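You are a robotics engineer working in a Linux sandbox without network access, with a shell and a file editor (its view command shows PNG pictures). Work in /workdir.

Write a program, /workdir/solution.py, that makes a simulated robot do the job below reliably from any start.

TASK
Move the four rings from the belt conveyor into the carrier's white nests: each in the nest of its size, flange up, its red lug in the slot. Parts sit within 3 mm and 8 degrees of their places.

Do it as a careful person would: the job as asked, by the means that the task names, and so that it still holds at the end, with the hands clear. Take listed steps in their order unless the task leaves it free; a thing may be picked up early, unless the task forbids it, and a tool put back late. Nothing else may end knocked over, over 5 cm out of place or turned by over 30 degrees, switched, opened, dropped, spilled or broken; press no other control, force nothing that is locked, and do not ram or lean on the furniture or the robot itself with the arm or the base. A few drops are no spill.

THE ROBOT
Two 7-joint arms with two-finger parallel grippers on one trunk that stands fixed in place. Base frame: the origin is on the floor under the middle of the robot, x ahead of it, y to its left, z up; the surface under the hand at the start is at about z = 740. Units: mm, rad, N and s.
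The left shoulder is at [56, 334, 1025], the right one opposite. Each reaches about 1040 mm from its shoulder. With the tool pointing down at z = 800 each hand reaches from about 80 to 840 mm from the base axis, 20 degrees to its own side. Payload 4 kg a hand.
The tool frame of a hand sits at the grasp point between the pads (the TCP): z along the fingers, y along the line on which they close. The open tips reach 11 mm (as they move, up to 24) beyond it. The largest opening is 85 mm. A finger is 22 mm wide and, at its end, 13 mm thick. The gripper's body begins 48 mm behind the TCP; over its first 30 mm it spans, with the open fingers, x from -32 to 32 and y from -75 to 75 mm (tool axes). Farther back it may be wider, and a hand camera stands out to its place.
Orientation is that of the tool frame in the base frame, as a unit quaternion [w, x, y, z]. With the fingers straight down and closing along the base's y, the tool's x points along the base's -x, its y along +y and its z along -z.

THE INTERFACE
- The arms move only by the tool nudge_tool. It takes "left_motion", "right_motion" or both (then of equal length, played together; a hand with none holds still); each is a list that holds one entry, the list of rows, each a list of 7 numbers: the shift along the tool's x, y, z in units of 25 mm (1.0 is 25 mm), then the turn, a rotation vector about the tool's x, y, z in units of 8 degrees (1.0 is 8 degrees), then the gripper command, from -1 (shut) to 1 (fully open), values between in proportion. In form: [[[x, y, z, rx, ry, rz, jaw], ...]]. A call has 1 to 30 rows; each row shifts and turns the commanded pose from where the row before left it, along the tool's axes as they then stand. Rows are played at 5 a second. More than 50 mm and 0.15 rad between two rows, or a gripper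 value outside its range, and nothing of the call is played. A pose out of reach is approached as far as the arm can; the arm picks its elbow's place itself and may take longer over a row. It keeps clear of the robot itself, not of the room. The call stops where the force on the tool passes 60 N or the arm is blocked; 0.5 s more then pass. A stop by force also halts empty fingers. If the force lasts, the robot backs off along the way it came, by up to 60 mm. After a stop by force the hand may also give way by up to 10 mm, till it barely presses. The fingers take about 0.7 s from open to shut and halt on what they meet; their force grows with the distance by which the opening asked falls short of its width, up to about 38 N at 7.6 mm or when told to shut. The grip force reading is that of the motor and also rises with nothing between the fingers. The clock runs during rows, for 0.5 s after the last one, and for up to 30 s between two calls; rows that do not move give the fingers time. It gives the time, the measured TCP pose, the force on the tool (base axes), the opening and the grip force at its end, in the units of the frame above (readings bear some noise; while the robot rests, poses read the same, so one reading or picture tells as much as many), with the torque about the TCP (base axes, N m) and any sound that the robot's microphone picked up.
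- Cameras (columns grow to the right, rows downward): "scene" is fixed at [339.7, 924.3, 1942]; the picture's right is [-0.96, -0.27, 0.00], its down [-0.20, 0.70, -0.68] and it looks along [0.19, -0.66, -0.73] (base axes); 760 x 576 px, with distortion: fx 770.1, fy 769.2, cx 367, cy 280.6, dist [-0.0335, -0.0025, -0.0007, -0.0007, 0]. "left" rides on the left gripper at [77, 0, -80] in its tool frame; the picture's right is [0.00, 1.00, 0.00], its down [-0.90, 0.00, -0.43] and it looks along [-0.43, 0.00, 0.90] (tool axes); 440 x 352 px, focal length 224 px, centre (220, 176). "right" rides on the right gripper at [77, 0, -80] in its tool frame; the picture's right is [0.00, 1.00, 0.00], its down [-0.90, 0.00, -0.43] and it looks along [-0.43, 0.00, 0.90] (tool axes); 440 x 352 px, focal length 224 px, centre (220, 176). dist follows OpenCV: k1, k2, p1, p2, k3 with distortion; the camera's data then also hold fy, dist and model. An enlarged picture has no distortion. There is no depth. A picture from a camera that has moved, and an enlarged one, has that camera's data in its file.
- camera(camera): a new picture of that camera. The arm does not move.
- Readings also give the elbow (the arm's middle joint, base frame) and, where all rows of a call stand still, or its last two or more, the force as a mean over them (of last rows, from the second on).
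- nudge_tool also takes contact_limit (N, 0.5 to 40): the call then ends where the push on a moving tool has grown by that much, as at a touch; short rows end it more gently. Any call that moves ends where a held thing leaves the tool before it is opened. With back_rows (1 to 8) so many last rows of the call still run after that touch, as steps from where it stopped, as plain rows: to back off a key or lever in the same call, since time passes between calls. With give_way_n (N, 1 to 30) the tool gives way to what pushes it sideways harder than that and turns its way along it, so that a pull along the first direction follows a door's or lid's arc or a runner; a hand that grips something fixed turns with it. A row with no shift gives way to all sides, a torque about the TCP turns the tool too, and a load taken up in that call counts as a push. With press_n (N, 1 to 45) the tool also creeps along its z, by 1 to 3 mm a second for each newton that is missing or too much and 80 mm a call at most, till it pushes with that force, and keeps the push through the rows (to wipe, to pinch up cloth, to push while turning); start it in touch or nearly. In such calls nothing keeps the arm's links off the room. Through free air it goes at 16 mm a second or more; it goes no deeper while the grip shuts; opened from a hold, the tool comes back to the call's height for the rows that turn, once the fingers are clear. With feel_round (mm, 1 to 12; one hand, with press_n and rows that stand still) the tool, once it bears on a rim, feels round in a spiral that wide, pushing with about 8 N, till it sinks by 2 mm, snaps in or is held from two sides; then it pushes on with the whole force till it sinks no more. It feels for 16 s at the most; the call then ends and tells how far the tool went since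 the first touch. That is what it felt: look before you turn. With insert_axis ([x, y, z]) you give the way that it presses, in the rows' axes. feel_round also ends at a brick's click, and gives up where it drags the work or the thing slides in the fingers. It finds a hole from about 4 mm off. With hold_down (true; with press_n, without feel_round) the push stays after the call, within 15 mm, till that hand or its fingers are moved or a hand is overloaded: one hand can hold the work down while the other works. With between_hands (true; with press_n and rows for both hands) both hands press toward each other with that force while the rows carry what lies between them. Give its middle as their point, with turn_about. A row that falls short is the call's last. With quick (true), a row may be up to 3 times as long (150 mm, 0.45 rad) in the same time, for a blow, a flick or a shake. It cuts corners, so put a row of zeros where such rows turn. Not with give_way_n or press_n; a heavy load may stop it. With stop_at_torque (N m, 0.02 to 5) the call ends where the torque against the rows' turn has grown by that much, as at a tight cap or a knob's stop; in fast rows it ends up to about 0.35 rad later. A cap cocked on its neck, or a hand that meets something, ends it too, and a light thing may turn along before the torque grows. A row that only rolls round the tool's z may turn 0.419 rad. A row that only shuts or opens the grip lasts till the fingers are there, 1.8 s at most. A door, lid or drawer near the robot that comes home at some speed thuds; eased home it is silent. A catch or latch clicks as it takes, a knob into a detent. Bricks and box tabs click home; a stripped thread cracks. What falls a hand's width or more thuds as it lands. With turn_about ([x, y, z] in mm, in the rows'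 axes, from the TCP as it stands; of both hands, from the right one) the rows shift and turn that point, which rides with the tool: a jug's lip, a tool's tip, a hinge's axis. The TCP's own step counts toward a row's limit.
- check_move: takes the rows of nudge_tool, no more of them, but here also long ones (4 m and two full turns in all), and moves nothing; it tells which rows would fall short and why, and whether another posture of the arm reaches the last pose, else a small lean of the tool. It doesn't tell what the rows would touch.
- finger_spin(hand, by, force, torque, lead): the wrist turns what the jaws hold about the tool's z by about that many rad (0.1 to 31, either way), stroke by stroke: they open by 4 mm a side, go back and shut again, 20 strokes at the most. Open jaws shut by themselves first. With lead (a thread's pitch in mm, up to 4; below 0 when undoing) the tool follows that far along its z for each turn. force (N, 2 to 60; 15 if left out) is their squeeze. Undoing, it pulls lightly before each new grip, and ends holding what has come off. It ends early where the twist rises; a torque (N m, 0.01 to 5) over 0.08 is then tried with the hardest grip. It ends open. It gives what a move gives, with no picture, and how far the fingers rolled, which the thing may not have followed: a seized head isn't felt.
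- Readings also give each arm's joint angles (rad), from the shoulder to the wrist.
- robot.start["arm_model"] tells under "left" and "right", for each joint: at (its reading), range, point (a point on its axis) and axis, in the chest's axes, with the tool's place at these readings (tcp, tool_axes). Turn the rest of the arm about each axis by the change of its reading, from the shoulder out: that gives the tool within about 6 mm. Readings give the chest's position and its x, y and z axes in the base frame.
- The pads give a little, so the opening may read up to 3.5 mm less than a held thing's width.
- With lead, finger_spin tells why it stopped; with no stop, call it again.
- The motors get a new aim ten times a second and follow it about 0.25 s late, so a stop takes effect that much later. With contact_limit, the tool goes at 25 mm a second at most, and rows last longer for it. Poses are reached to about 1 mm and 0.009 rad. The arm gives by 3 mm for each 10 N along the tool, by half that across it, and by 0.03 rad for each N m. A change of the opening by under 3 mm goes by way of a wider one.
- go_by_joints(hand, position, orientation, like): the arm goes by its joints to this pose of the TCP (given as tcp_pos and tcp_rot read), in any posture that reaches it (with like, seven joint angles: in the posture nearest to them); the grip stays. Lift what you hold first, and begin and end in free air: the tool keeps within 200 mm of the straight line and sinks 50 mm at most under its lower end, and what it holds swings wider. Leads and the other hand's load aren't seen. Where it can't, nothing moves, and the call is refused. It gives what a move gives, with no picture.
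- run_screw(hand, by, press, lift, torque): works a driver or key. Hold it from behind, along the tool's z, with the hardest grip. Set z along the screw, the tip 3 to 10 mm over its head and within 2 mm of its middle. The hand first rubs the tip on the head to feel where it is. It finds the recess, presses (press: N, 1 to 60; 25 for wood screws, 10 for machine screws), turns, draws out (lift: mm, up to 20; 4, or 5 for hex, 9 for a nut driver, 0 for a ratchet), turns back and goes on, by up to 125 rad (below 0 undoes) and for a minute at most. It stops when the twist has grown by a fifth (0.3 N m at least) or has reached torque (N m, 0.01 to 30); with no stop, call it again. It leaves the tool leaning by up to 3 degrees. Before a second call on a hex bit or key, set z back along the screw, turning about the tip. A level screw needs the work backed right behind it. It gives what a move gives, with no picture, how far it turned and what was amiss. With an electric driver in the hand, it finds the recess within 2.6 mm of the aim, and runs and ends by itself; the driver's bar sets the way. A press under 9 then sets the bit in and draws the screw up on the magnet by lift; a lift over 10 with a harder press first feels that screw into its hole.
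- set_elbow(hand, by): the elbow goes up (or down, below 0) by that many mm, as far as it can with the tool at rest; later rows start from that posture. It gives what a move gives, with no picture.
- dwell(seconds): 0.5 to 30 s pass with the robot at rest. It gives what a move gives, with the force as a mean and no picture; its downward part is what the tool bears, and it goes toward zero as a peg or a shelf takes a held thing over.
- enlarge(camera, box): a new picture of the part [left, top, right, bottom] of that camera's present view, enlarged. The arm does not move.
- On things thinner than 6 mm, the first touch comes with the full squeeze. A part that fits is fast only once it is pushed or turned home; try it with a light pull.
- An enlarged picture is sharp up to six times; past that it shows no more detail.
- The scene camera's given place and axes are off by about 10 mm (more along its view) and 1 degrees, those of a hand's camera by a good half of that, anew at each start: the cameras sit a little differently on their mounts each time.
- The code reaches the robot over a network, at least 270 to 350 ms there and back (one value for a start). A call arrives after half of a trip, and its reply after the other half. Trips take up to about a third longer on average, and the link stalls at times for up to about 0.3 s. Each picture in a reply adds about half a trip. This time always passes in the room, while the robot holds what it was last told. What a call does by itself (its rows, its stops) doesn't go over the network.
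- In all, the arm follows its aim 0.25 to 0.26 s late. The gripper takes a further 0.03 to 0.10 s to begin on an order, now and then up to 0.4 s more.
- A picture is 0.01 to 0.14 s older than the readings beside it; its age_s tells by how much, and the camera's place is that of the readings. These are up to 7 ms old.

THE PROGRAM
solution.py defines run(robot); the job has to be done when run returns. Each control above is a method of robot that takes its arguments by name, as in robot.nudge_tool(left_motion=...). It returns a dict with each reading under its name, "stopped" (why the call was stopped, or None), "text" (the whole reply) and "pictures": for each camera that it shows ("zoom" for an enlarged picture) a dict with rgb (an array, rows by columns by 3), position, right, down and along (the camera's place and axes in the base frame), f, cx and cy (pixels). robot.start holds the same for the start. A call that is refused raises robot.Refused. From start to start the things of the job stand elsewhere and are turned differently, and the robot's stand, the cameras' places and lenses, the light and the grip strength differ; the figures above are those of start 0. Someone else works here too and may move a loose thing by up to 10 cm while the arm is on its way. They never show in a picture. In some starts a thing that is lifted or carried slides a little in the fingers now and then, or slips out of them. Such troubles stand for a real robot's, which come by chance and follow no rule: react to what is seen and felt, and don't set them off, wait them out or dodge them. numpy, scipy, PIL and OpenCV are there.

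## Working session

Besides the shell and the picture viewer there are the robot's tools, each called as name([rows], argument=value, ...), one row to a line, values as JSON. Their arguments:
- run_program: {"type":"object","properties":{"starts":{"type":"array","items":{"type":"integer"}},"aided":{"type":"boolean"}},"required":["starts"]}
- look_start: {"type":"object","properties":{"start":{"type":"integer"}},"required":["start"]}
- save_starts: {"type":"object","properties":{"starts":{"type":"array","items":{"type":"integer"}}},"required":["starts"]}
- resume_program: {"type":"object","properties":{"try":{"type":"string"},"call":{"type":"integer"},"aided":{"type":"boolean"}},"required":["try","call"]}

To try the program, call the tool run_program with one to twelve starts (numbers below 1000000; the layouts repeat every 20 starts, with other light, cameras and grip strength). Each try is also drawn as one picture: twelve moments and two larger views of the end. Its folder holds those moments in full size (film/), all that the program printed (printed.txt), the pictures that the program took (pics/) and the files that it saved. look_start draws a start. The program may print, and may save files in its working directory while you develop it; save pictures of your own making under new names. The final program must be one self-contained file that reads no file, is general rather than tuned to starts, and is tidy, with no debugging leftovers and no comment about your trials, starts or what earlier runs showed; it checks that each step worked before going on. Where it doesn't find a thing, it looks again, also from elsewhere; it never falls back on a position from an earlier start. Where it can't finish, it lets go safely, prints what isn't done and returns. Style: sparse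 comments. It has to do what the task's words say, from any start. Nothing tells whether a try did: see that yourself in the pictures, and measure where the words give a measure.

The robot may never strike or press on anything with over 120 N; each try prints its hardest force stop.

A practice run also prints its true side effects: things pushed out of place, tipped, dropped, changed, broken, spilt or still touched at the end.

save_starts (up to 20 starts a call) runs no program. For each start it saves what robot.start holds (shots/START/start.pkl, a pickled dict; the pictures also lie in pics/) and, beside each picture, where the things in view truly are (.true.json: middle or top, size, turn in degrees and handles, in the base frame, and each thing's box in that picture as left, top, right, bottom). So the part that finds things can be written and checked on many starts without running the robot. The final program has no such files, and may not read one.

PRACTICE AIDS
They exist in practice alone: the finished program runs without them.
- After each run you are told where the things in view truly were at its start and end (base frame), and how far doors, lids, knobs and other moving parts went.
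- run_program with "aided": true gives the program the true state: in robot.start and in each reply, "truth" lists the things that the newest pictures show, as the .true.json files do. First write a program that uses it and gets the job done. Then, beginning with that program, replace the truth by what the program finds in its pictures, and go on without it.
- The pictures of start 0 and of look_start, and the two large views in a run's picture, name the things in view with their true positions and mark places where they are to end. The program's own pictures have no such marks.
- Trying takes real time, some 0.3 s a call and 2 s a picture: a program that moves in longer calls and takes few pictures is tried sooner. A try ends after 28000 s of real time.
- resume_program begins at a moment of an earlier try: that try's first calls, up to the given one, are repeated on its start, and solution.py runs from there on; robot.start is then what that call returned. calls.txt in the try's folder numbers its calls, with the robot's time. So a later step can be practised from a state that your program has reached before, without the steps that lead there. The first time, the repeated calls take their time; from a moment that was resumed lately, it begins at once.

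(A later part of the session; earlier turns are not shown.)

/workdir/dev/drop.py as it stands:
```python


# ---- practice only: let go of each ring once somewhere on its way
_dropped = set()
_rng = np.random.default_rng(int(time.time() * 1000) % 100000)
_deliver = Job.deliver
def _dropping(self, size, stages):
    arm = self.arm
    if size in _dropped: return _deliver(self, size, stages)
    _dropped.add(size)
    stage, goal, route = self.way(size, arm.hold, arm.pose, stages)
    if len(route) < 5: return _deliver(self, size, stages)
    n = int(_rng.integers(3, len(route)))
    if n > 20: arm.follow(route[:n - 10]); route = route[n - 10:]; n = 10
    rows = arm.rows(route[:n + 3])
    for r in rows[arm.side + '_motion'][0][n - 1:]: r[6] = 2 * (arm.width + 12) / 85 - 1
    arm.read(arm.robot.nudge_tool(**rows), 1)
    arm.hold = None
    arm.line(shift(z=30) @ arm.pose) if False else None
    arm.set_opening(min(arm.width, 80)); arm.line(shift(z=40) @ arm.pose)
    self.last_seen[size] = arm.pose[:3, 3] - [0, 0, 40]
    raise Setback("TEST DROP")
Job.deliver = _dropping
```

```bash
cd /workdir/dev; cat p2_arm.py
```

```text
def consensus(poses):
    """The pose that most of the others agree with."""
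    return min(poses, key=lambda a: sum(min(apart(a, b) / 20 + angle_between(a, b) / 0.2, 2) for b in poses))


def calibrate(sightings, nests):
    """Adjust the camera's mount and the nests to edges seen from several turns of the wrist.

    sightings is a list of (view, {size: Fit}). Returns the mount's correction and the nests.
    """
    sizes = sorted({size for _, fits in sightings for size in fits})
    spread = np.r_[4, 4, 4, 0.008, 0.008, 0.008, np.tile([20, 20, 0.3], len(sizes)),
                   np.tile([0.9, 0.9, 0.9, 0.002, 0.002, 0.002], len(sightings))]

    def unpack(x):
        x = x * spread
        moves = x[6:6 + 3 * len(sizes)].reshape(-1, 3)
        placed = {size: upright(*(nests[size][:2, 3] + move[:2]), NEST_TOP, yaw_of(nests[size]) + move[2])
                  for size, move in zip(sizes, moves)}
        return step_pose(x[:6]), placed, x[6 + 3 * len(sizes):].reshape(-1, 6)

    def errors(x):
        correction, placed, slips = unpack(x)
        out = [x]
        for (view, fits), slip in zip(sightings, slips):
            camera = view.tool @ step_pose(slip) @ inv(view.tool) @ view.pose @ correction
            for size, fit in fits.items():
                pixels = view.project(apply(placed[size], fit.points), camera)
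                out.append(((pixels - fit.pixels) * fit.normals).sum(1) / 0.7)
        return np.concatenate(out)

    result = least_squares(errors, np.zeros(len(spread)))
    if np.sqrt(np.mean(result.fun ** 2)) > 0.8 or abs(result.x).max() > 4.5:
        return None
    return unpack(result.x)[:2]


# ---------------------------------------------------------------- arms

class Setback(Exception):
    """A step didn't work out."""


OPEN = 85.0
HEADROOM = BELT + RING_HEIGHT + 20
ELBOW_UP = [-0.6, 0.4, 0.0, 1.7, 0.0, 1.2, 0.5]

Posture = namedtuple("Posture", "spare twist bend roll")


def heading(tool):
    return yaw_of(tool @ DOWN)


def lean_of(tool):
    return Rotation.from_matrix((tool @ DOWN @ turn(z=-heading(tool)))[:3, :3]).as_rotvec()


def glide(a, b, pace, swing=None, via=(), loaded=True):
    """Tool poses from a to b, at most pace mm apart, turning by swing about the vertical.

    A loaded tool's lean swings along, which keeps the load level.
    """
    swing = wrap(heading(b) - heading(a)) if swing is None else swing
    way, lean, along = np.array([a[:3, 3], *via, b[:3, 3]]), lean_of(a), swing * loaded
    run = np.r_[0, np.cumsum(np.linalg.norm(np.diff(way, axis=0), axis=1) + 1e-6)]
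    change = apply(turn(z=-along), lean_of(b)) - lean
    count = int(np.ceil(max(run[-1] / pace, (abs(swing) + np.linalg.norm(change)) / 0.14, 1)))
    return [upright(*(np.interp(t * run[-1], run, w) for w in way.T), t * along) @ turn(*(lean + t * change))
            @ turn(z=heading(a) + t * (swing - along)) @ DOWN for t in np.arange(1, count + 1) / count]


@functools.lru_cache(maxsize=None)
def hand_points(*widths):
    """Points on the outside of the fingers, the hand, its camera and the wrist, in the tool frame."""
    points = [corners((-32, 0, 32), np.linspace(-75, 75, 7), [-48]),
              corners((60, 80, 100), (-16, 16), (-74, -112)), corners((-58,), (-20, 20), (-80, -125)),
              corners((55, 85), (-48, 0, 48), (-140,)), corners((-45, 0, 45), (-45, 45), (-130, -220, -310))]
    for width, side in itertools.product(widths, (-1, 1)):
        half, tip = width / 2, tip_reach(width)
        points.append(corners(np.linspace(-11, 11, 5), side * (half + np.array([0, 6.5, 13])), [tip]))
        points.append(corners((-11, 0, 11), side * (half + np.array([0, 13])), (tip - 8, tip - 16)))
        points.append(corners((-13, 0, 13), [side * (half + 18)], [tip - 25]))
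        points.append(corners((-17, 0, 17), [side * (half + 30)], [tip - 42]))
    return np.vstack(points)


class Arm:
    def __init__(self, robot, side):
        self.robot, self.side = robot, side
        model = robot.start["arm_model"][side]
        joints = np.array(model["point"])
        self.shoulder = joints[1] + robot.start["chest position"]
        self.upper, self.fore = np.linalg.norm(joints[3] - joints[1]), np.linalg.norm(joints[5] - joints[3])
        self.hand = np.linalg.norm(model["tcp"] - joints[5])
        self.roll_sense = -np.sign(np.dot(model["axis"][6], model["tool_axes"][2]))
        self.outward = np.sign(self.shoulder[1])
        self.lens, self.mount = robot.start["pictures"][side], MOUNT
        self.rest = self.rolled(self.shoulder + [340, 250 * self.outward, -40], -0.5 * self.outward)
        self.opening, self.tangled = OPEN, False
        self.hold = None  # the tool's pose in the frame of the ring that it holds
        self.pose = np.eye(4)
        self.read(robot.start, trust=1)

    def read(self, reply, trust):
        pose = shift(*reply[self.side + "_tcp_pos"])
        pose[:3, :3] = Rotation.from_quat(np.roll(reply[self.side + "_tcp_rot"], -1)).as_matrix()
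        self.width = reply[self.side + "_width"]
        self.joints = reply[self.side + "_joint angles"]
        self.wrist_roll = self.roll_sense * self.joints[6]
        self.blend(pose, trust)

    def blend(self, reading, trust):
        """Readings are noisy, so they only pull at the reckoned pose, unless that is plainly off."""
        step = step_between(self.pose, reading)
        lost = np.linalg.norm(step[:3]) > 7 or np.linalg.norm(step[3:]) > 0.03
        self.pose = reading if lost else self.pose @ step_pose(trust * step)

    def posture(self, poses):
        """With the elbow up: the reach to spare and the wrist's three angles."""
        tool = poses[..., :3, 2]
        span = poses[..., :3, 3] - self.hand * tool - self.shoulder
        length, line = np.linalg.norm(span, axis=-1, keepdims=True), unit(span)
        up = unit([0, 0, 1] - line[..., 2:] * line)
        foot = (self.upper ** 2 - self.fore ** 2 + length ** 2) / (2 * length)
        forearm = unit(span - foot * line - np.sqrt(np.maximum(self.upper ** 2 - foot ** 2, 0)) * up)
        side = np.cross(up, line)
        x, y, z = np.einsum("...i,...ij->j...", forearm, poses[..., :3, :3])
        return Posture(np.minimum(self.upper + self.fore - length, length - 265)[..., 0],
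                       np.arctan2((tool * side).sum(-1), (tool * np.cross(side, forearm)).sum(-1)),
                       np.arccos(np.clip(z, -1, 1)), np.arctan2(y, x))

    def strain(self, poses):
        """A cost for each pose that grows toward the arm's limits and is inf beyond them."""
        spare, *angles = self.posture(poses)
        twist, bend, roll, lean = abs(np.array([*angles, np.pi - tilt_of(poses)])) / DEG
        over = np.maximum([(45 - spare) / 6, (roll - 135) / 8, (bend - 100) / 3, (25 - bend) / 3, (lean - 45) / 4], 0)
        fits = (spare > 12) & (twist < 115) & (bend > 8) & (bend < 114) & (roll < 162) & (lean < 73)
        return np.where(fits, over.sum(0) + lean / 6, np.inf)

    def swing(self, a, b, roll=0.0):
        """The turn from a to b that keeps the wrist's roll inside its range."""
        rolls = np.unwrap(self.posture(np.array([a] + glide(a, b, 60, loaded=False))).roll)
        end = roll + wrap(rolls[0] - roll) + rolls[-1] - rolls[0]
        return wrap(heading(b) - heading(a)) + wrap(end) - end

    def rolled(self, place, roll):
        """The tool pointing down at place, with the wrist at this roll."""
        return upright(*place, np.arctan2(*(place - self.shoulder)[1::-1]) + roll) @ DOWN

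    def rows(self, poses):
        steps = [step_between(a, b) for a, b in zip([self.pose] + poses, poses)]
        jaw = float(np.clip(2 * self.opening / OPEN - 1, -1, 1))
        return {self.side + "_motion": [[[*(s[:3] / 25).tolist(), *(s[3:] / (8 * DEG)).tolist(), jaw]
                                         for s in steps]]}

    def can_follow(self, poses):
        thinned = poses[::-1][::1 + len(poses) // 30][::-1]
        return "fall short" not in self.robot.check_move(**self.rows(thinned))["text"]

    def follow(self, poses, **options):
        """Move through the poses. Returns whether a touch ended the move."""
        lags = 0
        while poses:
            part, poses = poses[:30], poses[30:]
            reply = self.robot.nudge_tool(**self.rows(part), **options)
            stopped, beyond = reply["stopped"] or "", any("out of reach" in key for key in reply)
            self.pose = part[-1]
            self.read(reply, trust=1 if stopped or beyond else 0.35)
            if self.hold is not None and ("left the tool" in stopped or self.width < 20):
                self.hold = None
                raise Setback("it slipped out of the fingers")
            if stopped and "left the tool" not in stopped:
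                if options:
                    return True
                raise Setback(f"the {self.side} hand met something")
            misses = [np.linalg.norm(step_between(self.pose, pose) * [1, 1, 1, 150, 150, 150]) for pose in part]
            if misses[-1] > 8:
                lags += 1
                if lags > 2:
                    self.tangled = True
                    raise Setback(f"the {self.side} hand doesn't get there")
                nearest = int(np.argmin(misses))
                poses = glide(self.pose, part[nearest], 15) + part[nearest + 1:] + poses
        return False

    def line(self, goal, pace=20.0, **options):
        return self.follow(glide(self.pose, goal, pace), **options)

    def awkward(self):
        """Whether the shoulder or the wrist is flipped or wound up."""
        swivel, lift, upper_roll, _, fore_roll, bend, _ = self.joints
        return (lift < 0 and abs(swivel) > 1.5) or abs(upper_roll) > 2.0 or abs(fore_roll) > 2.4 or bend < 0

    def untangle(self):
        """Bring the joints back to their usual posture, high up at the arm's side."""
        with contextlib.suppress(Setback):
            self.line(at_height(self.pose, max(self.pose[2, 3], self.rest[2, 3])), pace=25)
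            self.line(shift(*(self.rest - self.pose)[:3, 3]) @ self.pose, pace=40)
        self.tangled = False
        orientation = np.roll(Rotation.from_matrix(self.rest[:3, :3]).as_quat(), 1)
        with contextlib.suppress(self.robot.Refused):
            self.read(self.robot.go_by_joints(hand=self.side, position=self.rest[:3, 3].tolist(),
                                              orientation=orientation.tolist(), like=ELBOW_UP), trust=1)

    def travel(self, goal):
        """Go to goal with the empty hand, above all that stands on the belt and the carrier."""
        if self.tangled or self.awkward():
            self.untangle()
        cruise = HEADROOM - min((hand_points(30.0) @ pose[2, :3]).min() for pose in (self.pose, goal))
        start, end = (at_height(pose, max(pose[2, 3], cruise)) for pose in (self.pose, goal))
        poses = glide(self.pose, start, 25) if self.pose[2, 3] < cruise - 3 else []
        poses += glide(start, end, 40, self.swing(start, end, self.wrist_roll), loaded=False)
        self.follow(poses + (glide(end, goal, 20) if goal[2, 3] < cruise - 1 else []))

    def park(self):
        if apart(self.pose, self.rest) > 20:
            self.travel(self.rest)

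    def set_opening(self, opening):
        self.opening, self.hold = opening, None
        self.follow([self.pose] * 2)

    def view_of(self, picture):
        camera = shift(*picture["position"])
        axes = np.array([picture["right"], picture["down"], picture["along"]]).T
        camera[:3, :3] = Rotation.from_matrix(axes).as_matrix()
        self.blend(camera @ inv(MOUNT), 0.3)
        return View(picture, self.pose, self.mount, self.width)

    def look(self):
        return self.view_of(self.robot.camera(camera=self.side)["pictures"][self.side])

    def zoom(self, places, radius):
        """An enlarged view that holds a ball of this radius round each place."""
        local = apply(inv(self.pose @ self.mount), np.atleast_2d(places))
        depth = np.maximum(local[:, 2:], 40)
        pixels = self.lens["f"] * local[:, :2] / depth + [self.lens["cx"], self.lens["cy"]]
        margin = self.lens["f"] * radius / depth * np.sqrt(1 + (local[:, :2] / depth) ** 2)
        low, high = (pixels - margin).min(0), (pixels + margin).max(0)
        frame = np.array(np.shape(self.lens["rgb"])[1::-1])
        half = frame * np.clip(((high - low) / frame).max(), 1 / 5, 1) / 2
        middle = np.clip((low + high) / 2, half, frame - half)
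        box = [int(round(v)) for v in (*(middle - half), *(middle + half))]
        return self.view_of(self.robot.enlarge(camera=self.side, box=box)["pictures"]["zoom"])


# ---------------------------------------------------------------- grips and obstacles

Grip = namedtuple("Grip", "cost hold width opening")
Block = namedtuple("Block", "top half radius hole", defaults=((0, 0), 0, 0))


@functools.lru_cache(maxsize=None)
def grips_of(size):
    """Grips across the flange, the body or the foot, and from end to end. hold: the tool in the ring's frame."""
    ring, grips = RINGS[size], []
    leans = [*range(-30, 31, 6), *range(42, 115, 12), *range(-42, -115, -12)]
    kinds = [(abs(lean) / 40, -FLANGE / 2, turn(y=lean * DEG), ring.radius) for lean in leans]
    kinds += [(3, -20, turn(y=side * lean * DEG), ring.body) for lean in range(66, 115, 12) for side in (-1, 1)]
    kinds += [(2, 2 - RING_HEIGHT, turn(y=lean * DEG), ring.body) for lean in range(72, 289, 12)]
    kinds += [(3, -RING_HEIGHT / 2, turn(x=side * np.pi / 2), RING_HEIGHT / 2) for side in (-1, 1)]
    for angle, (cost, z, attitude, half) in itertools.product(np.arange(-180, 180, 15) * DEG, kinds):
        across = abs(attitude[1, 1]) > 0.5
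        lug = across * max(ring.lug * abs(np.sin(angle)) + ring.lug_half * abs(np.cos(angle)) - half, 0)
        cost += across * (3 * abs(np.sin(angle)) + 5 * (np.cos(angle) < 0) + 8 * (abs(np.sin(angle)) > 0.8))
        pivot = upright(0, 0, z, angle) @ DOWN @ attitude
        for depth, gap in itertools.product((17, 13, 8, 4), (8, 4)):
            grips.append(Grip(cost + (17 - depth) * 0.8 + (8 - gap) / 2, pivot @ shift(z=depth - tip_reach(2 * half)),
                              2 * half, round(2 * (half + lug + gap))))
    return grips


@functools.lru_cache(maxsize=None)
def ring_points(size):
    """Points round a ring's body and flange and on its lug, in its frame."""
    ring, a = RINGS[size], np.arange(0, 360, 15) * DEG
    rims = [np.c_[r * np.cos(a), r * np.sin(a), np.full(len(a), z)] for r, z in (
        (ring.body, -RING_HEIGHT), (ring.body, -RING_HEIGHT / 2), (ring.radius, -FLANGE), (ring.radius, 0))]
    return np.vstack(rims + [corners([ring.lug], (-ring.lug_half, ring.lug_half), (0, -RING_HEIGHT))])


def ring_blocks(size, pose):
    ring, points = RINGS[size], apply(pose, ring_points(size))
    if tilt_of(pose) < 5 * DEG:
        return [Block(pose, radius=ring.radius), Block(pose @ shift(x=ring.radius), (3.5, 3.5))]
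    frame = upright(0, 0, points[:, 2].max(), np.arctan2(pose[1, 2], pose[0, 2]))
    low, high = (f(apply(inv(frame), points)[:, :2], axis=0) for f in (np.min, np.max))
    return [Block(frame @ shift(*(low + high) / 2), (high - low) / 2 - 8, 8)]


class Terrain:
    """What stands on the table, as upright boxes with rounded corners and perhaps a round hole."""

    def __init__(self, blocks):
        tops, self.half, self.radius, self.hole = map(np.array, zip(*blocks))
        self.middle, self.top = tops[:, 0, 3] + 1j * tops[:, 1, 3], tops[:, 2, 3]
        self.facing = np.exp(-1j * yaw_of(tops))

    def beside(self, points):
        """The level distance of each point from each block; below zero inside it."""
        local = (points[..., :1] + 1j * points[..., 1:2] - self.middle) * self.facing
        x, y = abs(local.real) - self.half[:, 0], abs(local.imag) - self.half[:, 1]
        outside = np.hypot(np.maximum(x, 0), np.maximum(y, 0)) + np.minimum(np.maximum(x, y), 0) - self.radius
        return np.where(self.hole > 0, np.maximum(outside, self.hole - abs(local)), outside)

    def ground(self, points, margin=0.0):
        """The greatest height within margin of each point."""
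        return np.where(self.beside(points) < margin, self.top, TABLE).max(-1)

    def clearance(self, points):
        gaps = np.hypot(np.maximum(self.beside(points), 0), np.maximum(points[..., 2:] - self.top, 0))
        return min(gaps.min(), points[..., 2].min() - TABLE)

    def bears(self, points, slack):
        """Whether a body with these points neither floats nor sinks in by more than slack."""
        return ((points[:, 2] - self.ground(points, -0.7 * slack)).min() > -slack
                and (points[:, 2] - self.ground(points, 4)).min() < slack)
```

```bash
cd /workdir/dev; cat p3_job.py
```

```text
# ---------------------------------------------------------------- the job

Plan = namedtuple("Plan", "arm grip tool")

# Where a held ring may go, the best first: into its nest, or onto a free spot at one of these tilts.
SEAT, STAND, LIE = (), (0, 12 * DEG), (84 * DEG, 100 * DEG)
# The quality needed of a fit that stands alone, that bears out an earlier one, and that the fingers partly hide.
CLEAR, LIKELY, FAINT = 0.74, 0.55, 0.33
TRIES = 30


class Job:
    def __init__(self, robot):
        self.troubles = Setback, robot.Refused
        self.arms = [Arm(robot, side) for side in ("left", "right")]
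        self.nests, self.rings, self.last_seen = {}, {}, {}
        self.belt, self.belt_half, self.barrier = None, None, None
        self.spurned, self.tries = [], [0] * 4
        self.chance = np.random.default_rng(0)

    def use(self, arm):
        """One arm works while the other waits at its side."""
        for other in self.arms:
            if other is not arm:
                other.park()
        self.arm = arm
        return arm

    def nearest_arm(self, place):
        return min(self.arms, key=lambda arm: np.linalg.norm(arm.shoulder[:2] - place[:2]))

    def look_down(self, place, height=BELT + 260, arm=None):
        """Bring a hand's camera above place, or as near as it gets with place in view, and take a picture."""
        arm, options = self.use(arm or self.nearest_arm(place)), []
        outward = unit((place - arm.shoulder) * [1, 1, 0])
        for lean, offset in itertools.product((30, 20, 10, 0), range(-300, 161, 20)):
            attitude = DOWN @ turn(y=lean * DEG)
            camera = np.r_[place[:2], height] + offset * outward
            pose = shift(*(camera - apply(attitude, MOUNT[:3, 3]))) @ attitude
            askew = unit(apply(inv(pose @ MOUNT), np.r_[place[:2], BELT - 20]))[1] + 0.1
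            options.append((arm.strain(pose) + abs(offset) / 8 + 25 * abs(askew), pose))
        arm.opening = OPEN
        arm.travel(min(options, key=lambda option: option[0])[1])
        return arm.look()

    def look_near(self, place, height):
        """Look down at place, past the conveyor's side if it lies low, and never twice from the same spot."""
        x, y, z = apply(inv(self.belt), place) + self.chance.uniform(-12, 12, 3) * [1, 1, 0]
        return self.look_down(apply(self.belt, [min(x - 20, -75) if z < 0 and x < 0 else x - 20, y, 0]), height)

    @staticmethod
    def sweep(near):
        """Camera places that cover the table within reach, the nearest first."""
        places = corners((380, 520, 660), (-450, -150, 150, 450), [BELT])
        return sorted(places, key=lambda place: np.linalg.norm((place[:2] - near[:2]) * [2, 1]))

    # ---- what is where

    @property
    def carrier(self):
        """The carrier's frame: y along the row of nests, x away from the robot."""
        places = np.array([pose[:2, 3] for pose in self.nests.values()])
        across = np.linalg.svd(places - places.mean(0))[2][1]
        return upright(*places.mean(0), PLATE, np.arctan(across[1] / across[0]))

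    def seat(self, size):
        return self.nests[size] @ shift(z=RING_HEIGHT - NEST_HEIGHT)

    def seated(self, size):
        if size not in self.rings:
            return False
        seat, pose = self.seat(size), self.rings[size]
        return apart(seat, pose) < 5.5 and abs(pose[2, 3] - seat[2, 3]) < 5 and angle_between(seat, pose) < 7 * DEG

    def blocked(self, size):
        return self.terrain(size).ground(self.nests[size][:3, 3], RINGS[size].radius + 4) > NEST_TOP + 1

    def terrain(self, without, rings=True):
        """Everything on the table but one ring, or but all rings."""
        length = self.belt_half + 15
        boxes = [((0, 0, 0), (59, length)), ((-48, 0, 3), (11, length)), ((50, 0, 3), (11, length))]
        if self.barrier is not None:
            y, end = self.barrier, np.sign(self.barrier)
            boxes += [((0, y + 34.5 * end, 22), (60, 7)), ((-46, y, 25), (7, 12)), ((52, y, 30), (11, 13)),
                      ((90, y - 50 * end, 12), (30, 80))]
        if without not in self.rings or apply(inv(self.belt), self.rings[without][:3, 3])[0] < 60:
            behind = ((105, 45), (130, 96), (160, 165), (200, 300))  # room left for what stands behind the belt
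            boxes += [((x + 100, 0, z), (100, length)) for x, z in behind]
        blocks = [Block(self.belt @ shift(*top), half) for top, half in boxes] + [Block(self.carrier, (55, 210))]
        blocks += [Block(pose, radius=NESTS[size].radius, hole=NESTS[size].bore) for size, pose in self.nests.items()]
        for size, pose in self.rings.items():
            blocks += ring_blocks(size, pose) if rings and size != without else []
        return Terrain(blocks)

    def note(self, size, pose):
        for other, place in list(self.rings.items()):
            if np.linalg.norm(apply(place, MIDDLE) - apply(pose, MIDDLE)) < 25:
                self.forget(other)
        self.rings[size] = pose

    def forget(self, size):
        self.last_seen[size] = self.rings.pop(size)[:3, 3]

    def explain(self, view, without):
        for size, pose in self.nests.items():
            view.explain(NESTS[size], pose)
        for size, pose in self.rings.items():
            if size != without:
                view.explain(RINGS[size], pose)
        return view

    def close_up(self, size, middle, *places):
        """An enlarged view of a ring at middle, and of these places. The conveyor may hide part of the ring."""
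        view = self.explain(self.arm.zoom([middle, *places], RINGS[size].radius + 20), size)
        x, y, z = apply(inv(self.belt), middle)
        if x < -59 and z < -15:
            view.cover(apply(self.belt, corners((-59, -10), (y - 60, y + 60), [3])))
        return view

    # ---- finding things

    def find_nests(self):
        first = [arm.view_of(arm.lens) for arm in self.arms]
        found = []
        for count, view in enumerate(itertools.chain(first, map(self.look_down, self.sweep(np.array([500, 0]))))):
            found += spot_nests(view).items()
            self.nests = {size: fit.pose for size, fit in distinct(found, lambda fit: fit.quality).items()}
            if count > 0 and len(self.nests) == 4:
                return
        raise Setback("the carrier's four nests weren't found")

    def calibrate_camera(self, arm):
        self.use(arm)
        for height in (150, 180, 130, 165):
            sense, sightings = np.sign(arm.wrist_roll) or 1, []
            for roll in (125, 15, -95):
                arm.travel(arm.rolled(self.carrier[:3, 3] + [0, 25 * arm.outward, height], sense * roll * DEG))
                view = arm.look()
                sightings.append((view, spot_nests(view)))
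            nests = {size: consensus([pose] + [fits[size].pose for _, fits in sightings if size in fits])
                     for size, pose in self.nests.items()}
            sightings = [(view, {size: fit for size, fit in fits.items() if apart(fit.pose, nests[size]) < 35
                                 and angle_between(fit.pose, nests[size]) < 12 * DEG}) for view, fits in sightings]
            sightings = [(view, fits) for view, fits in sightings if len(fits) > 1]
            result = calibrate(sightings, nests) if len(sightings) > 1 else None
            if result:
                arm.mount = arm.mount @ result[0]
                self.nests.update(result[1])
                return
        raise Setback(f"the {arm.side} camera's views of the nests don't agree")

    def take_in(self, view):
        """Note the rings that stand on the belt, with a close look at each that is new or has moved."""
        def on_belt(place, within):
            return self.belt is None or abs(apply(inv(self.belt), place)[0]) < within

        for cap in cap_spots(view):
            known = [view.project(apply(pose, RINGS[size].cap)) for size, pose in self.rings.items()]
            if on_belt(cap, 75) and all(np.linalg.norm(view.project(cap) - k) > 8 * view.scale(cap) for k in known):
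                for size, fit in spot_rings(self.arm.zoom(cap, 60)).items():
                    if on_belt(fit.pose[:3, 3], 45):
                        self.note(size, upright(*fit.pose[:2, 3], BELT + RING_HEIGHT, yaw_of(fit.pose)))

    def survey(self):
        """Find the carrier, true up both cameras on it, and find the conveyor and the rings."""
        self.find_nests()
        views = []
        for arm in self.arms:
            self.calibrate_camera(arm)
            for y in (110, 330):
                views.append(self.look_down(apply(self.carrier, [100, y * arm.outward, 0]), arm=arm))
                self.take_in(views[-1])
        for place in self.sweep(np.array([700, 0])):
            found = spot_belt(views, self.carrier)
            if found:
                self.belt, self.belt_half = found
                self.barrier = spot_barrier(views, self.belt)
                return
            views.append(self.look_down(place))
        raise Setback("the conveyor wasn't found")

    def examine(self, size, middle, guess=None):
        """The best Fit, in a close-up, of a ring that rests near middle in any attitude; or None."""
        view = self.close_up(size, middle)
        terrain, slack = self.terrain(size), 4 + np.linalg.norm(middle - view.eye) / 40
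        fit = locate(view, size, middle, lambda pose: terrain.bears(apply(pose, ring_points(size)[:-4]), slack), guess)
        return fit and fit._replace(pose=level(view, size, fit.pose))

    def confirm(self, size, guess):
        """Note a ring that is at or near guess, or else forget it. Returns whether it is there."""
        fit = self.examine(size, apply(guess, MIDDLE), guess)
        if fit and fit.quality > (LIKELY if alike(fit.pose, guess) else CLEAR):
            self.note(size, fit.pose)
        elif size in self.rings:
            self.forget(size)
        return size in self.rings

    def hunt(self, view, size, near):
        """The best Fit of a ring in any attitude among the likeliest places in a wide picture, or None."""
        terrain = self.terrain(size)
        spots = apply(self.belt, corners(np.arange(-320, 110, 60), np.arange(-600, 601, 60), [0]))
        spots = np.vstack([spots] + [pose[:3, 3] for pose in self.rings.values()])
        spots[:, 2] = terrain.ground(spots) + 21
        spots = spots[view.shows(view.project(spots)) & (np.linalg.norm(spots - view.eye, axis=1) < 400)]
        self.explain(view, size)
        found = [(merit, apply(pose, MIDDLE)) for spot in spots for merit, pose in scan(view, size, spot, 33)]
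        found.sort(key=lambda item: np.linalg.norm(item[1][:2] - near[:2]) / 4000 - item[0])
        fits, tried = [], []
        for merit, middle in found:
            if merit > 0.2 and len(tried) < 5 and all(np.linalg.norm(middle - other) > 20 for other in tried):
                tried.append(middle)
                fits += filter(None, [self.examine(size, middle)])
                if fits and fits[-1].quality > CLEAR:
                    return fits[-1]
        return max(fits, key=merit_of, default=None)

    def search(self, size):
        """Look for a ring where it was last seen, then all over the table."""
        near = self.last_seen.get(size, self.belt[:3, 3])
        beside = apply(self.belt, [-60, apply(inv(self.belt), near)[1], -50])
        for place in [beside, near] + self.sweep(near):
            view = self.look_near(place, BELT + 240)
            self.take_in(view)
            for other, pose in list(self.rings.items()):
                shown = view.shows(view.project(apply(pose, ring_points(other)))).all()
                if place is beside and other != size and shown and np.linalg.norm(pose[:2, 3] - near[:2]) < 150:
                    self.confirm(other, pose)
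            fit = None if size in self.rings else self.hunt(view, size, near)
            if fit and fit.quality > CLEAR:
                self.note(size, fit.pose)
            elif fit and fit.quality > LIKELY - 0.05:
                self.look_near(fit.pose[:3, 3], BELT + 160)
                self.confirm(size, fit.pose)
            if size in self.rings:
                return
        self.tries[size] += TRIES // 3
        raise Setback("it isn't to be seen")

    @staticmethod
    def see_held(view, size, hold):
        """The pose of a ring between the fingers, where it may have slid or pivoted; None if unclear."""
        def between(pose):
            middle = apply(inv(view.tool) @ pose, MIDDLE)
            skew = (inv(view.tool) @ pose)[1, 2] - inv(hold)[1, 2]
            return abs(middle[1]) < 11 and np.linalg.norm(middle) < 50 and abs(skew) < 0.45

        expected = view.tool @ inv(hold)
        fit = fit_ring(view, RINGS[size], expected)
        if fit.quality < 0.8:
            moved = [view.tool @ shift(x, 0, z) @ turn(y=angle * DEG) @ inv(hold)
                     for x in (-6, 0, 6) for z in range(0, 21, 4) for angle in range(-90, 91, 10)]
            fit = max(fit, best_fit(view, RINGS[size], moved, LOOSE, 12), key=merit_of)
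        fit = locate(view, size, apply(fit.pose, MIDDLE), between, fit.pose)
        return fit.pose if fit and fit.quality > (FAINT if alike(fit.pose, expected) else LIKELY) else None

    # ---- planning

    def free_spots(self, size, terrain):
        """Level places with room round them, on the belt and on the table beyond the carrier's ends."""
        along = np.arange(70 - self.belt_half, self.belt_half - 70, 40)
        spots = np.vstack([apply(self.belt, corners([0], along, [0])),
                           apply(at_height(self.carrier, TABLE), corners([10], (-300, -265, 265, 300), [0]))])
        return spots[terrain.ground(spots, RINGS[size].radius + 24) < spots[:, 2] + 4]

    def destinations(self, arm, size, hold, start, stage, terrain):
        """(cost, tool pose) for each way to put the held ring down at this stage, the cheapest first."""
        if stage == SEAT and self.blocked(size):
            return
        if stage == SEAT:
            tools = (self.seat(size) @ hold)[None]
            costs = np.where(tilt_of(tools @ DOWN) < 33 * DEG, arm.strain(shift(z=50) @ tools) / 2, np.inf)
        else:
            hinge, angle = unit(np.cross(hold[2, :3], [0, 0, -1])), tilt_of(hold @ DOWN)
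            stands = np.array([upright(*spot, yaw * DEG) for spot in self.free_spots(size, terrain)
                               for yaw in range(0, 360, 20)]).reshape(-1, 4, 4)
            tools, costs = [], []
            for extra, tilt in enumerate(stage):
                attitude = DOWN @ turn(*hinge * (angle - tilt))
                points = apply(attitude @ inv(hold), ring_points(size))
                tools.append(stands @ shift(*-points[:, :2].mean(0), -points[:, 2].min()) @ attitude)
                rings = tools[-1] @ inv(hold)
                awkward = 6 * np.maximum(rings[:, 0, 2], 0) if stage == LIE else apart(rings, self.nests[size]) / 60
                journey = apart(rings, start) / 40 + abs(stands[:, 2, 3] + 30 - start[2, 3]) / 20
< truncated lines 287-297 >
...rain):
        """Tool poses that carry a ring to just above goal, low and round other rings; None if out of reach."""
        ring, floors = apply(inv(hold), ring_points(size)), self.terrain(size, rings=False)
        points = np.vstack([ring, hand_points(2 * RINGS[size].radius)])
        margin = 18 if max(tilt_of(start @ inv(hold)), tilt_of(goal @ inv(hold))) < 25 * DEG else 24
        swing, end = arm.swing(start, goal), at_height(goal, start[2, 3])
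        (xa, ya, z), (xb, yb, _) = apply(inv(self.carrier), [start[:3, 3], end[:3, 3]])
        options = []
        for via in [[]] + [apply(self.carrier, [[xa, y, z], [xb, y, z]]) for y in np.linspace(ya, yb, 5)]:
            poses = np.array([start] + glide(start, end, 15, swing, via))
            swept = apply_each(poses, points)
            lifts = (terrain.ground(swept, 10) + margin - swept[..., 2]).max(1)
            steps = np.arange(len(poses))
            poses[:, 2, 3] += (lifts - 20 * np.maximum(abs(steps - steps[:, None]) - 1, 0)).max(1)
            carried, posture = apply_each(poses, ring), arm.posture(poses)
            fall = carried[..., 2].min(1) - floors.ground(carried.mean(1))
            over_rings = terrain.ground(carried).max(1) > floors.ground(carried).max(1)
            over_open_table = floors.ground(carried.mean(1), 28) == TABLE
            cost = (1 + (fall / 25) ** 2 + 6 * over_rings + 10 * over_open_table).sum()
            if posture.spare.min() > 10 and posture.bend.min() > 8 * DEG and abs(posture.twist).max() < 130 * DEG:
                options.append((cost, list(poses), shift(z=lifts[-1]) @ end))
        if not options:
            return None
        _, poses, last = min(options, key=lambda option: option[0])
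        return glide(start, poses[0], 12) + poses[1:] + glide(poses[-1], last, 12)

    def way(self, size, hold, start, stages):
        """The best stage that the arm can reach with this hold: the stage, the tool's goal and the route."""
        arm, terrain = self.arm, self.terrain(size)
        for stage in stages:
            for _, goal in itertools.islice(self.destinations(arm, size, hold, start, stage, terrain), 0, 24, 3):
                route = self.route(arm, size, hold, start, goal, terrain)
                if route and arm.can_follow([start] + route + [goal]):
                    return stage, goal, route
        raise Setback("there is no place to take it to with this grip")

    def plan(self, size):
        """The arm and the grip that take the ring farthest toward its nest; None if no grip reaches it."""
        terrain, grips = self.terrain(size), grips_of(size)
        holds = np.array([grip.hold for grip in grips])
        tools = self.rings[size] @ holds
        costs = np.array([arm.strain(tools) + arm.strain(shift(z=50) @ tools) / 2 for arm in self.arms])
        costs += np.array([grip.cost for grip in grips]) + 20 * abs(tools[:, 2, 1])
        middle = apply(self.rings[size], MIDDLE)
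        sights = middle + np.array([0.25, 0.4, 0.55])[:, None, None] * ((tools @ MOUNT)[:, :3, 3] - middle)
        costs += 10 * (terrain.ground(sights, 5) > sights[..., 2]).any(0)
        for arm, row in zip(self.arms, costs):
            row -= 4 * ((apart(tools, arm.pose) < 15) & (angle_between(tools, arm.pose) < 12 * DEG))
            for tool in [tool for other, tool in self.spurned if other is arm]:
                row += 25 * ((apart(tools, tool) < 15) & (angle_between(tools, tool) < 20 * DEG))
        for needed, stage in itertools.product((2, 0.2), (SEAT, STAND, LIE)):
            lean = np.min([abs(tilt_of(holds @ DOWN) - tilt) for tilt in stage or [0]], 0) / DEG
            allowed = lean < (33 if stage == SEAT else 73)
            least = costs + np.where(allowed, lean / 6 + np.maximum(lean - 45, 0) / 4, np.inf)
            rated = []
            for a, g in zip(*np.unravel_index(np.argsort(least, None), least.shape)):
                if least[a, g] == np.inf or len(rated) >= (40 if stage == SEAT else 25):
                    break
                arm, grip = self.arms[a], grips[g]
                room = terrain.clearance(apply(tools[g], hand_points(grip.width, grip.opening)))
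                if room <= needed:
                    continue
                cost, goal = next(self.destinations(arm, size, grip.hold, tools[g], stage, terrain), (None, None))
                if goal is not None:
                    rated.append((costs[a, g] + cost + 2 * max(0, 6 - room), Plan(arm, grip, tools[g]), goal))
            for _, plan, goal in sorted(rated, key=lambda item: item[0]):
                if self.route(plan.arm, size, plan.grip.hold, plan.tool, goal, terrain):
                    return plan
        return None

    # ---- handling

    def above(self, size, plan, gap):
        """The plan's tool pose, raised till the finger tips are gap above the ring."""
        top = apply(self.rings[size], ring_points(size))[:, 2].max()
        return shift(z=top + gap - (plan.tool @ shift(z=tip_reach(plan.grip.opening)))[2, 3]) @ plan.tool

    def push(self, size):
        """Push a ring toward more room with the shut finger tips."""
        terrain, middle = self.terrain(size), apply(self.rings[size], MIDDLE)
        points, arm, options = apply(self.rings[size], ring_points(size)), self.nearest_arm(middle), []
        ways = [apply(turn(z=angle), [1, 0, 0]) for angle in np.arange(0, 360, 30) * DEG]
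        for way, side in itertools.product(ways, (0, np.pi)):
            start, yaw = middle - way * (((middle - points) @ way).max() + 15), np.arctan2(way[1], way[0]) + side
            tools = np.array([upright(*start + way * step, yaw) @ DOWN for step in (0, 15, 30)])
            swept, moved = apply_each(tools, hand_points(0.0)), points + 25 * way
            tools[:, 2, 3] += max((terrain.ground(swept, 4) + 3 - swept[..., 2]).max(), tip_reach(0) - 8)
            bite = points[:, 2].max() - tools[0, 2, 3] + tip_reach(0)
            crowd = (terrain.ground(middle + 25 * way + 40 * np.array(ways)) > middle[2] - 8).mean()
            if bite > 6 and (moved[:, 2] - terrain.ground(moved)).min() > -5 and arm.strain(tools).max() < np.inf:
                options.append((30 * crowd - bite / 3 + self.chance.uniform(0, 5), tools))
        self.forget(size)
        if not options:
            raise Setback("the fingers can't get at it")
        first, _, last = min(options, key=lambda option: option[0])[1]
        self.use(arm).opening = 0
        arm.travel(shift(z=40) @ first)
        if not arm.line(first, pace=4, contact_limit=5):
            arm.line(last, pace=3, contact_limit=8)
        arm.line(shift(z=40) @ arm.pose, pace=10)

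    def approach(self, size):
        """Bring a hand over the ring and look again. Returns the plan, or None if there is nothing to grip."""
        plan = self.plan(size)
        for _ in range(6):
            if plan is None or len(self.spurned) > 4:
                self.spurned = []
                return self.push(size)
            self.spurned.append((plan.arm, plan.tool))
            self.use(plan.arm).opening = plan.grip.opening
            self.arm.travel(self.above(size, plan, 24))
            self.take_in(self.arm.look())
            if size not in self.rings or not self.confirm(size, self.rings[size]):
                raise Setback("it is no longer where it was")
            self.spurned.pop()
            if self.seated(size):
                return None
            plan = self.plan(size)
            if plan and plan.arm is self.arm and apart(plan.tool, self.arm.pose) < 12 \
                    and angle_between(plan.tool, self.arm.pose) < 17 * DEG:
                self.spurned.append((plan.arm, plan.tool))
                self.way(size, plan.grip.hold, plan.tool, (SEAT, STAND, LIE))
                return plan
        raise Setback("it keeps moving")

    def pick(self, size, plan):
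        arm, grip = plan.arm, plan.grip
        arm.opening = grip.opening
        arm.line(self.above(size, plan, 10), pace=10)
        if arm.line(plan.tool, pace=4, contact_limit=6):
            raise Setback("the fingers met something on their way down")
        middle = apply(self.rings[size], MIDDLE)
        seen = self.see_held(self.close_up(size, middle), size, inv(self.rings[size]) @ arm.pose)
        if seen is None or np.linalg.norm(apply(seen, MIDDLE) - middle) > 8:
            raise Setback("it isn't between the fingers")
        error = apply(seen, MIDDLE) - apply(arm.pose @ inv(grip.hold), MIDDLE)
        if np.hypot(*error[:2]) > 1.5:
            arm.line(shift(*error[:2]) @ arm.pose, contact_limit=6)
        arm.set_opening(0)
        if not -4.5 < arm.width - grip.width < 7:
            arm.set_opening(grip.opening)
            raise Setback("the fingers didn't close on it")
        arm.hold = inv(seen) @ arm.pose
        self.forget(size)
        arm.line(shift(z=16) @ arm.pose, pace=6)
        depth = apply(inv(arm.hold), MIDDLE)[2]
        self.gauge(size)
        self.spurned = []
        if apply(inv(arm.hold), MIDDLE)[2] > depth + 7:
            arm.hold = None
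            raise Setback("it slides in the fingers")

    def gauge(self, size, *places):
        """See how the ring sits in the fingers now, in a picture that also shows these places."""
        arm = self.arm
        for _ in range(2):
            view = self.close_up(size, apply(arm.pose @ inv(arm.hold), MIDDLE), *places)
            held = self.see_held(view, size, arm.hold)
            if held is not None:
                arm.hold = inv(held) @ view.tool
                return view
            arm.line(shift(z=15) @ arm.pose, pace=6)
        raise Setback("it can't be made out between the fingers")

    def sight(self, size):
        """Gauge the held ring and find its nest in the same picture. Returns the nest's pose."""
        view = self.gauge(size, self.nests[size][:3, 3])
        view.cover(apply(view.tool @ inv(self.arm.hold), ring_points(size) * [1.06, 1.06, 1.03]))
        guesses = [self.nests[size] @ shift(x, y) for x, y in itertools.product((-3, 0, 3), repeat=2)]
        nest = best_fit(view, NESTS[size], guesses, (3, 3, 1.5, 0.005, 0.005, 0.02))
        return nest.pose if nest.quality > 0.5 and apart(nest.pose, self.nests[size]) < 7 else self.nests[size]

    def insert(self, size):
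        arm, foot = self.arm, shift(z=-RING_HEIGHT)
        for _ in range(3):
            for _ in range(4):
                nest = self.sight(size)
                error = step_between(nest @ shift(z=5), arm.pose @ inv(arm.hold) @ foot)
                if np.hypot(*error[:2]) < 0.7 and abs(error[2]) < 4 and np.linalg.norm(error[3:]) < 1.5 * DEG:
                    break
                poised = nest @ shift(z=RING_HEIGHT + 5) @ arm.hold
                if tilt_of(poised @ DOWN) > 38 * DEG or arm.line(poised, pace=5, contact_limit=8):
                    raise Setback("it can't be brought square over its nest")
            arm.line(nest @ shift(z=RING_HEIGHT - NEST_HEIGHT - 2) @ arm.hold, pace=2.5, contact_limit=14)
            self.gauge(size)
            reached = inv(nest) @ arm.pose @ inv(arm.hold) @ foot
            if reached[2, 3] < 4.5 - NEST_HEIGHT and tilt_of(reached) < 5 * DEG:
                return
            arm.line(shift(z=8 - reached[2, 3]) @ arm.pose, pace=6)
        raise Setback("it doesn't go into its nest")

    def let_go(self):
        arm = self.arm
        arm.set_opening(max(arm.width + 14, 30))
        arm.line(shift(z=50) @ arm.pose, pace=12)

    def deliver(self, size, stages):
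        """Put the held ring into its nest or, failing that, down where it can be gripped anew."""
        arm = self.arm
        for last in (False, True):
            stage, goal, route = self.way(size, arm.hold, arm.pose, stages)
            arm.follow(route)
            if stage == SEAT:
                self.insert(size)
                break
            if last:
                arm.line(shift(z=-6) @ goal, pace=3, contact_limit=5)
            else:
                self.gauge(size)
        pose = arm.pose @ inv(arm.hold)
        self.last_seen[size] = pose[:3, 3]
        self.let_go()
        if not self.confirm(size, pose):
            raise Setback("it isn't where it was put down")

    def shed(self, size):
        """Lower whatever is left between the shut fingers till it touches, and let go."""
        arm = self.arm
        arm.hold, self.last_seen[size] = None, arm.pose[:3, 3]
        arm.follow([arm.pose] * 2)
        if arm.width > 2:
            arm.line(at_height(arm.pose, TABLE + 20), pace=4, contact_limit=5)
        self.let_go()

    @contextlib.contextmanager
    def attempt(self, subject):
        try:
            yield
        except self.troubles as trouble:
            print(f"{subject}: {trouble}")

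    def advance(self, size):
        """Take a ring one step toward its nest. The hand is empty afterwards, however that went."""
        subject = f"{NAMES[size]} ring"
        self.tries[size] += 1
        with self.attempt(subject):
            if size not in self.rings:
                self.search(size)
            elif plan := self.approach(size):
                self.pick(size, plan)
                self.deliver(size, (SEAT, STAND, LIE))
        if self.arm.hold is not None:
            with self.attempt(subject):
                self.gauge(size)
                self.deliver(size, (STAND, LIE))
        for _ in range(2):
            if self.arm.opening == 0:
                with self.attempt(subject):
                    self.shed(size)

    def check(self):
        """A last look at the loaded nests, two at a time."""
        sizes = sorted(self.nests, key=lambda size: self.nests[size][1, 3])
        for pair in (sizes[:2], sizes[2:]):
            self.look_down(np.mean([self.nests[size][:3, 3] for size in pair], 0) - [25, 0, 0], BELT + 170)
            for size in filter(self.seated, pair):
                self.confirm(size, self.seat(size))

    def waiting(self):
        return [size for size in range(4) if not self.seated(size) and self.tries[size] < TRIES]

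    def rank(self, size):
        """Rings go in order of size, but missing ones are found first, and stubborn or blocked ones wait."""
        return 3 * self.tries[size] // TRIES, size in self.rings, self.blocked(size), size

    def work(self):
        with self.attempt("stopped"):
            self.survey()
            while self.waiting():
                self.advance(min(self.waiting(), key=self.rank))
                if not self.waiting():
                    with self.attempt("last look"):
                        self.check()
        with self.attempt("moving clear"):
            self.arm.travel(at_height(self.arm.pose, BELT + 220))
        left = [NAMES[size] for size in range(4) if not self.seated(size)]
        print(f"Not in their nests: {', '.join(left)}." if left else "All four rings are in their nests.")


def run(robot):
    Job(robot).work()
```

```bash
cd /workdir; for r in 025_start210 026_start213; do echo == $r; ls runs/$r; grep -n zoom runs/$r/log.txt | tail -5 | cut -c1-400; cat runs/$r/printed.txt | tail -5 | cut -c1-300; done; sed -n 285,299p dev/p3_job.py; cat dev/build.sh
```

```text
== 025_start210
calls.txt
film
film.png
log.txt
pics
printed.txt
rec.pkl
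solution.py
211:   #116 zoom [('smallest', [507.0, 50.0, 769.0], 0.0, 0), ('small lu', [505.0, -149.0, 769.0], 90.0, 0), ('large lu', [505.0, 148.0, 769.0], -90.0, 0), ('largest ', [503.0, -50.0, 769.0], 180.0, 0)]
219:   #120 zoom [('smallest', [507.0, 50.0, 769.0], 0.0, 0), ('small lu', [505.0, -149.0, 769.0], 90.0, 0), ('large lu', [505.0, 148.0, 769.0], -90.0, 0), ('largest ', [503.0, -50.0, 769.0], 180.0, 0)]
223:   #121 zoom [('smallest', [507.0, 50.0, 769.0], 0.0, 0), ('small lu', [505.0, -149.0, 769.0], 90.0, 0), ('large lu', [505.0, 148.0, 769.0], -90.0, 0), ('largest ', [503.0, -50.0, 769.0], 180.0, 0)]
229:   #125 zoom [('smallest', [507.0, 50.0, 769.0], 0.0, 0), ('small lu', [505.0, -149.0, 769.0], 90.0, 0), ('large lu', [505.0, 148.0, 769.0], -90.0, 0), ('largest ', [503.0, -50.0, 769.0], 180.0, 0)]
233:   #126 zoom [('smallest', [507.0, 50.0, 769.0], 0.0, 0), ('small lu', [505.0, -149.0, 769.0], 90.0, 0), ('large lu', [505.0, 148.0, 769.0], -90.0, 0), ('largest ', [503.0, -50.0, 769.0], 180.0, 0)]
[232] All four rings are in their nests.
== 026_start213
calls.txt
film
film.png
log.txt
pics
printed.txt
rec.pkl
solution.py
261:   #140 zoom [('smallest', [406.0, 50.0, 769.0], 0.0, 0), ('small lu', [405.0, -149.0, 769.0], 91.0, 0), ('large lu', [405.0, 149.0, 769.0], -90.0, 0), ('largest ', [403.0, -50.0, 769.0], -179.0, 0)]
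269:   #144 zoom [('smallest', [406.0, 50.0, 769.0], 0.0, 0), ('small lu', [405.0, -149.0, 769.0], 91.0, 0), ('large lu', [405.0, 149.0, 769.0], -90.0, 0), ('largest ', [403.0, -50.0, 769.0], -179.0, 0)]
273:   #145 zoom [('smallest', [406.0, 50.0, 769.0], 0.0, 0), ('small lu', [405.0, -149.0, 769.0], 91.0, 0), ('large lu', [405.0, 149.0, 769.0], -90.0, 0), ('largest ', [403.0, -50.0, 769.0], -179.0, 0)]
279:   #149 zoom [('smallest', [406.0, 50.0, 769.0], 0.0, 0), ('small lu', [405.0, -149.0, 769.0], 91.0, 0), ('large lu', [405.0, 149.0, 769.0], -90.0, 0), ('largest ', [403.0, -50.0, 769.0], -179.0, 0)]
283:   #150 zoom [('smallest', [406.0, 50.0, 769.0], 0.0, 0), ('small lu', [405.0, -149.0, 769.0], 91.0, 0), ('large lu', [405.0, 149.0, 769.0], -90.0, 0), ('largest ', [403.0, -50.0, 769.0], -179.0, 0)]
[228] largest ring: it slipped out of the fingers
[325] All four rings are in their nests.
                awkward = 6 * np.maximum(rings[:, 0, 2], 0) if stage == LIE else apart(rings, self.nests[size]) / 60
                journey = apart(rings, start) / 40 + abs(stands[:, 2, 3] + 30 - start[2, 3]) / 20
                costs.append(4 * extra + awkward + journey)
            tools, costs = np.concatenate(tools), np.concatenate(costs)
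        costs = costs + arm.strain(tools) - 4 * np.minimum(tools[:, 2, 0], 0)
        costs += abs(arm.posture(tools).roll - arm.posture(start).roll) / 2
        hand = hand_points(2 * RINGS[size].radius, 2 * RINGS[size].radius + 12)
        for i in np.argsort(costs)[:60]:
            room = terrain.clearance(apply(shift(z=3) @ tools[i], hand)) if costs[i] < np.inf else 0
            if room > (2.5 if stage == SEAT else 8):
                yield costs[i] + 2 * max(0, 6 - room), tools[i]

    def route(self, arm, size, hold, start, goal, terrain):
        """Tool poses that carry a ring to just above goal, low and round other rings; None if out of reach."""
        ring, floors = apply(inv(hold), ring_points(size)), self.terrain(size, rings=False)
#!/bin/bash
cd /workdir/dev; cat p1_vision.py p2_arm.py p3_job.py > core.py
if [ "$1" = final ]; then cp core.py ../solution.py; elif [ "$1" = drop ]; then cat core.py harness.py drop.py > ../solution.py; else cat core.py harness.py > ../solution.py; fi
python3 -m pyflakes core.py 2>/dev/null; python3 -c "import core"
```

```bash
cd /workdir/dev && ./build.sh final && wc -l ../solution.py && grep -n -i -E "truth|open\(|pickle|harness|start [0-9]" ../solution.py; tail -5 ../solution.py; cp ../solution.py /workdir/dev/final_v4.py
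```

```text
1513 ../solution.py
        print(f"Not in their nests: {', '.join(left)}." if left else "All four rings are in their nests.")


def run(robot):
    Job(robot).work()
```

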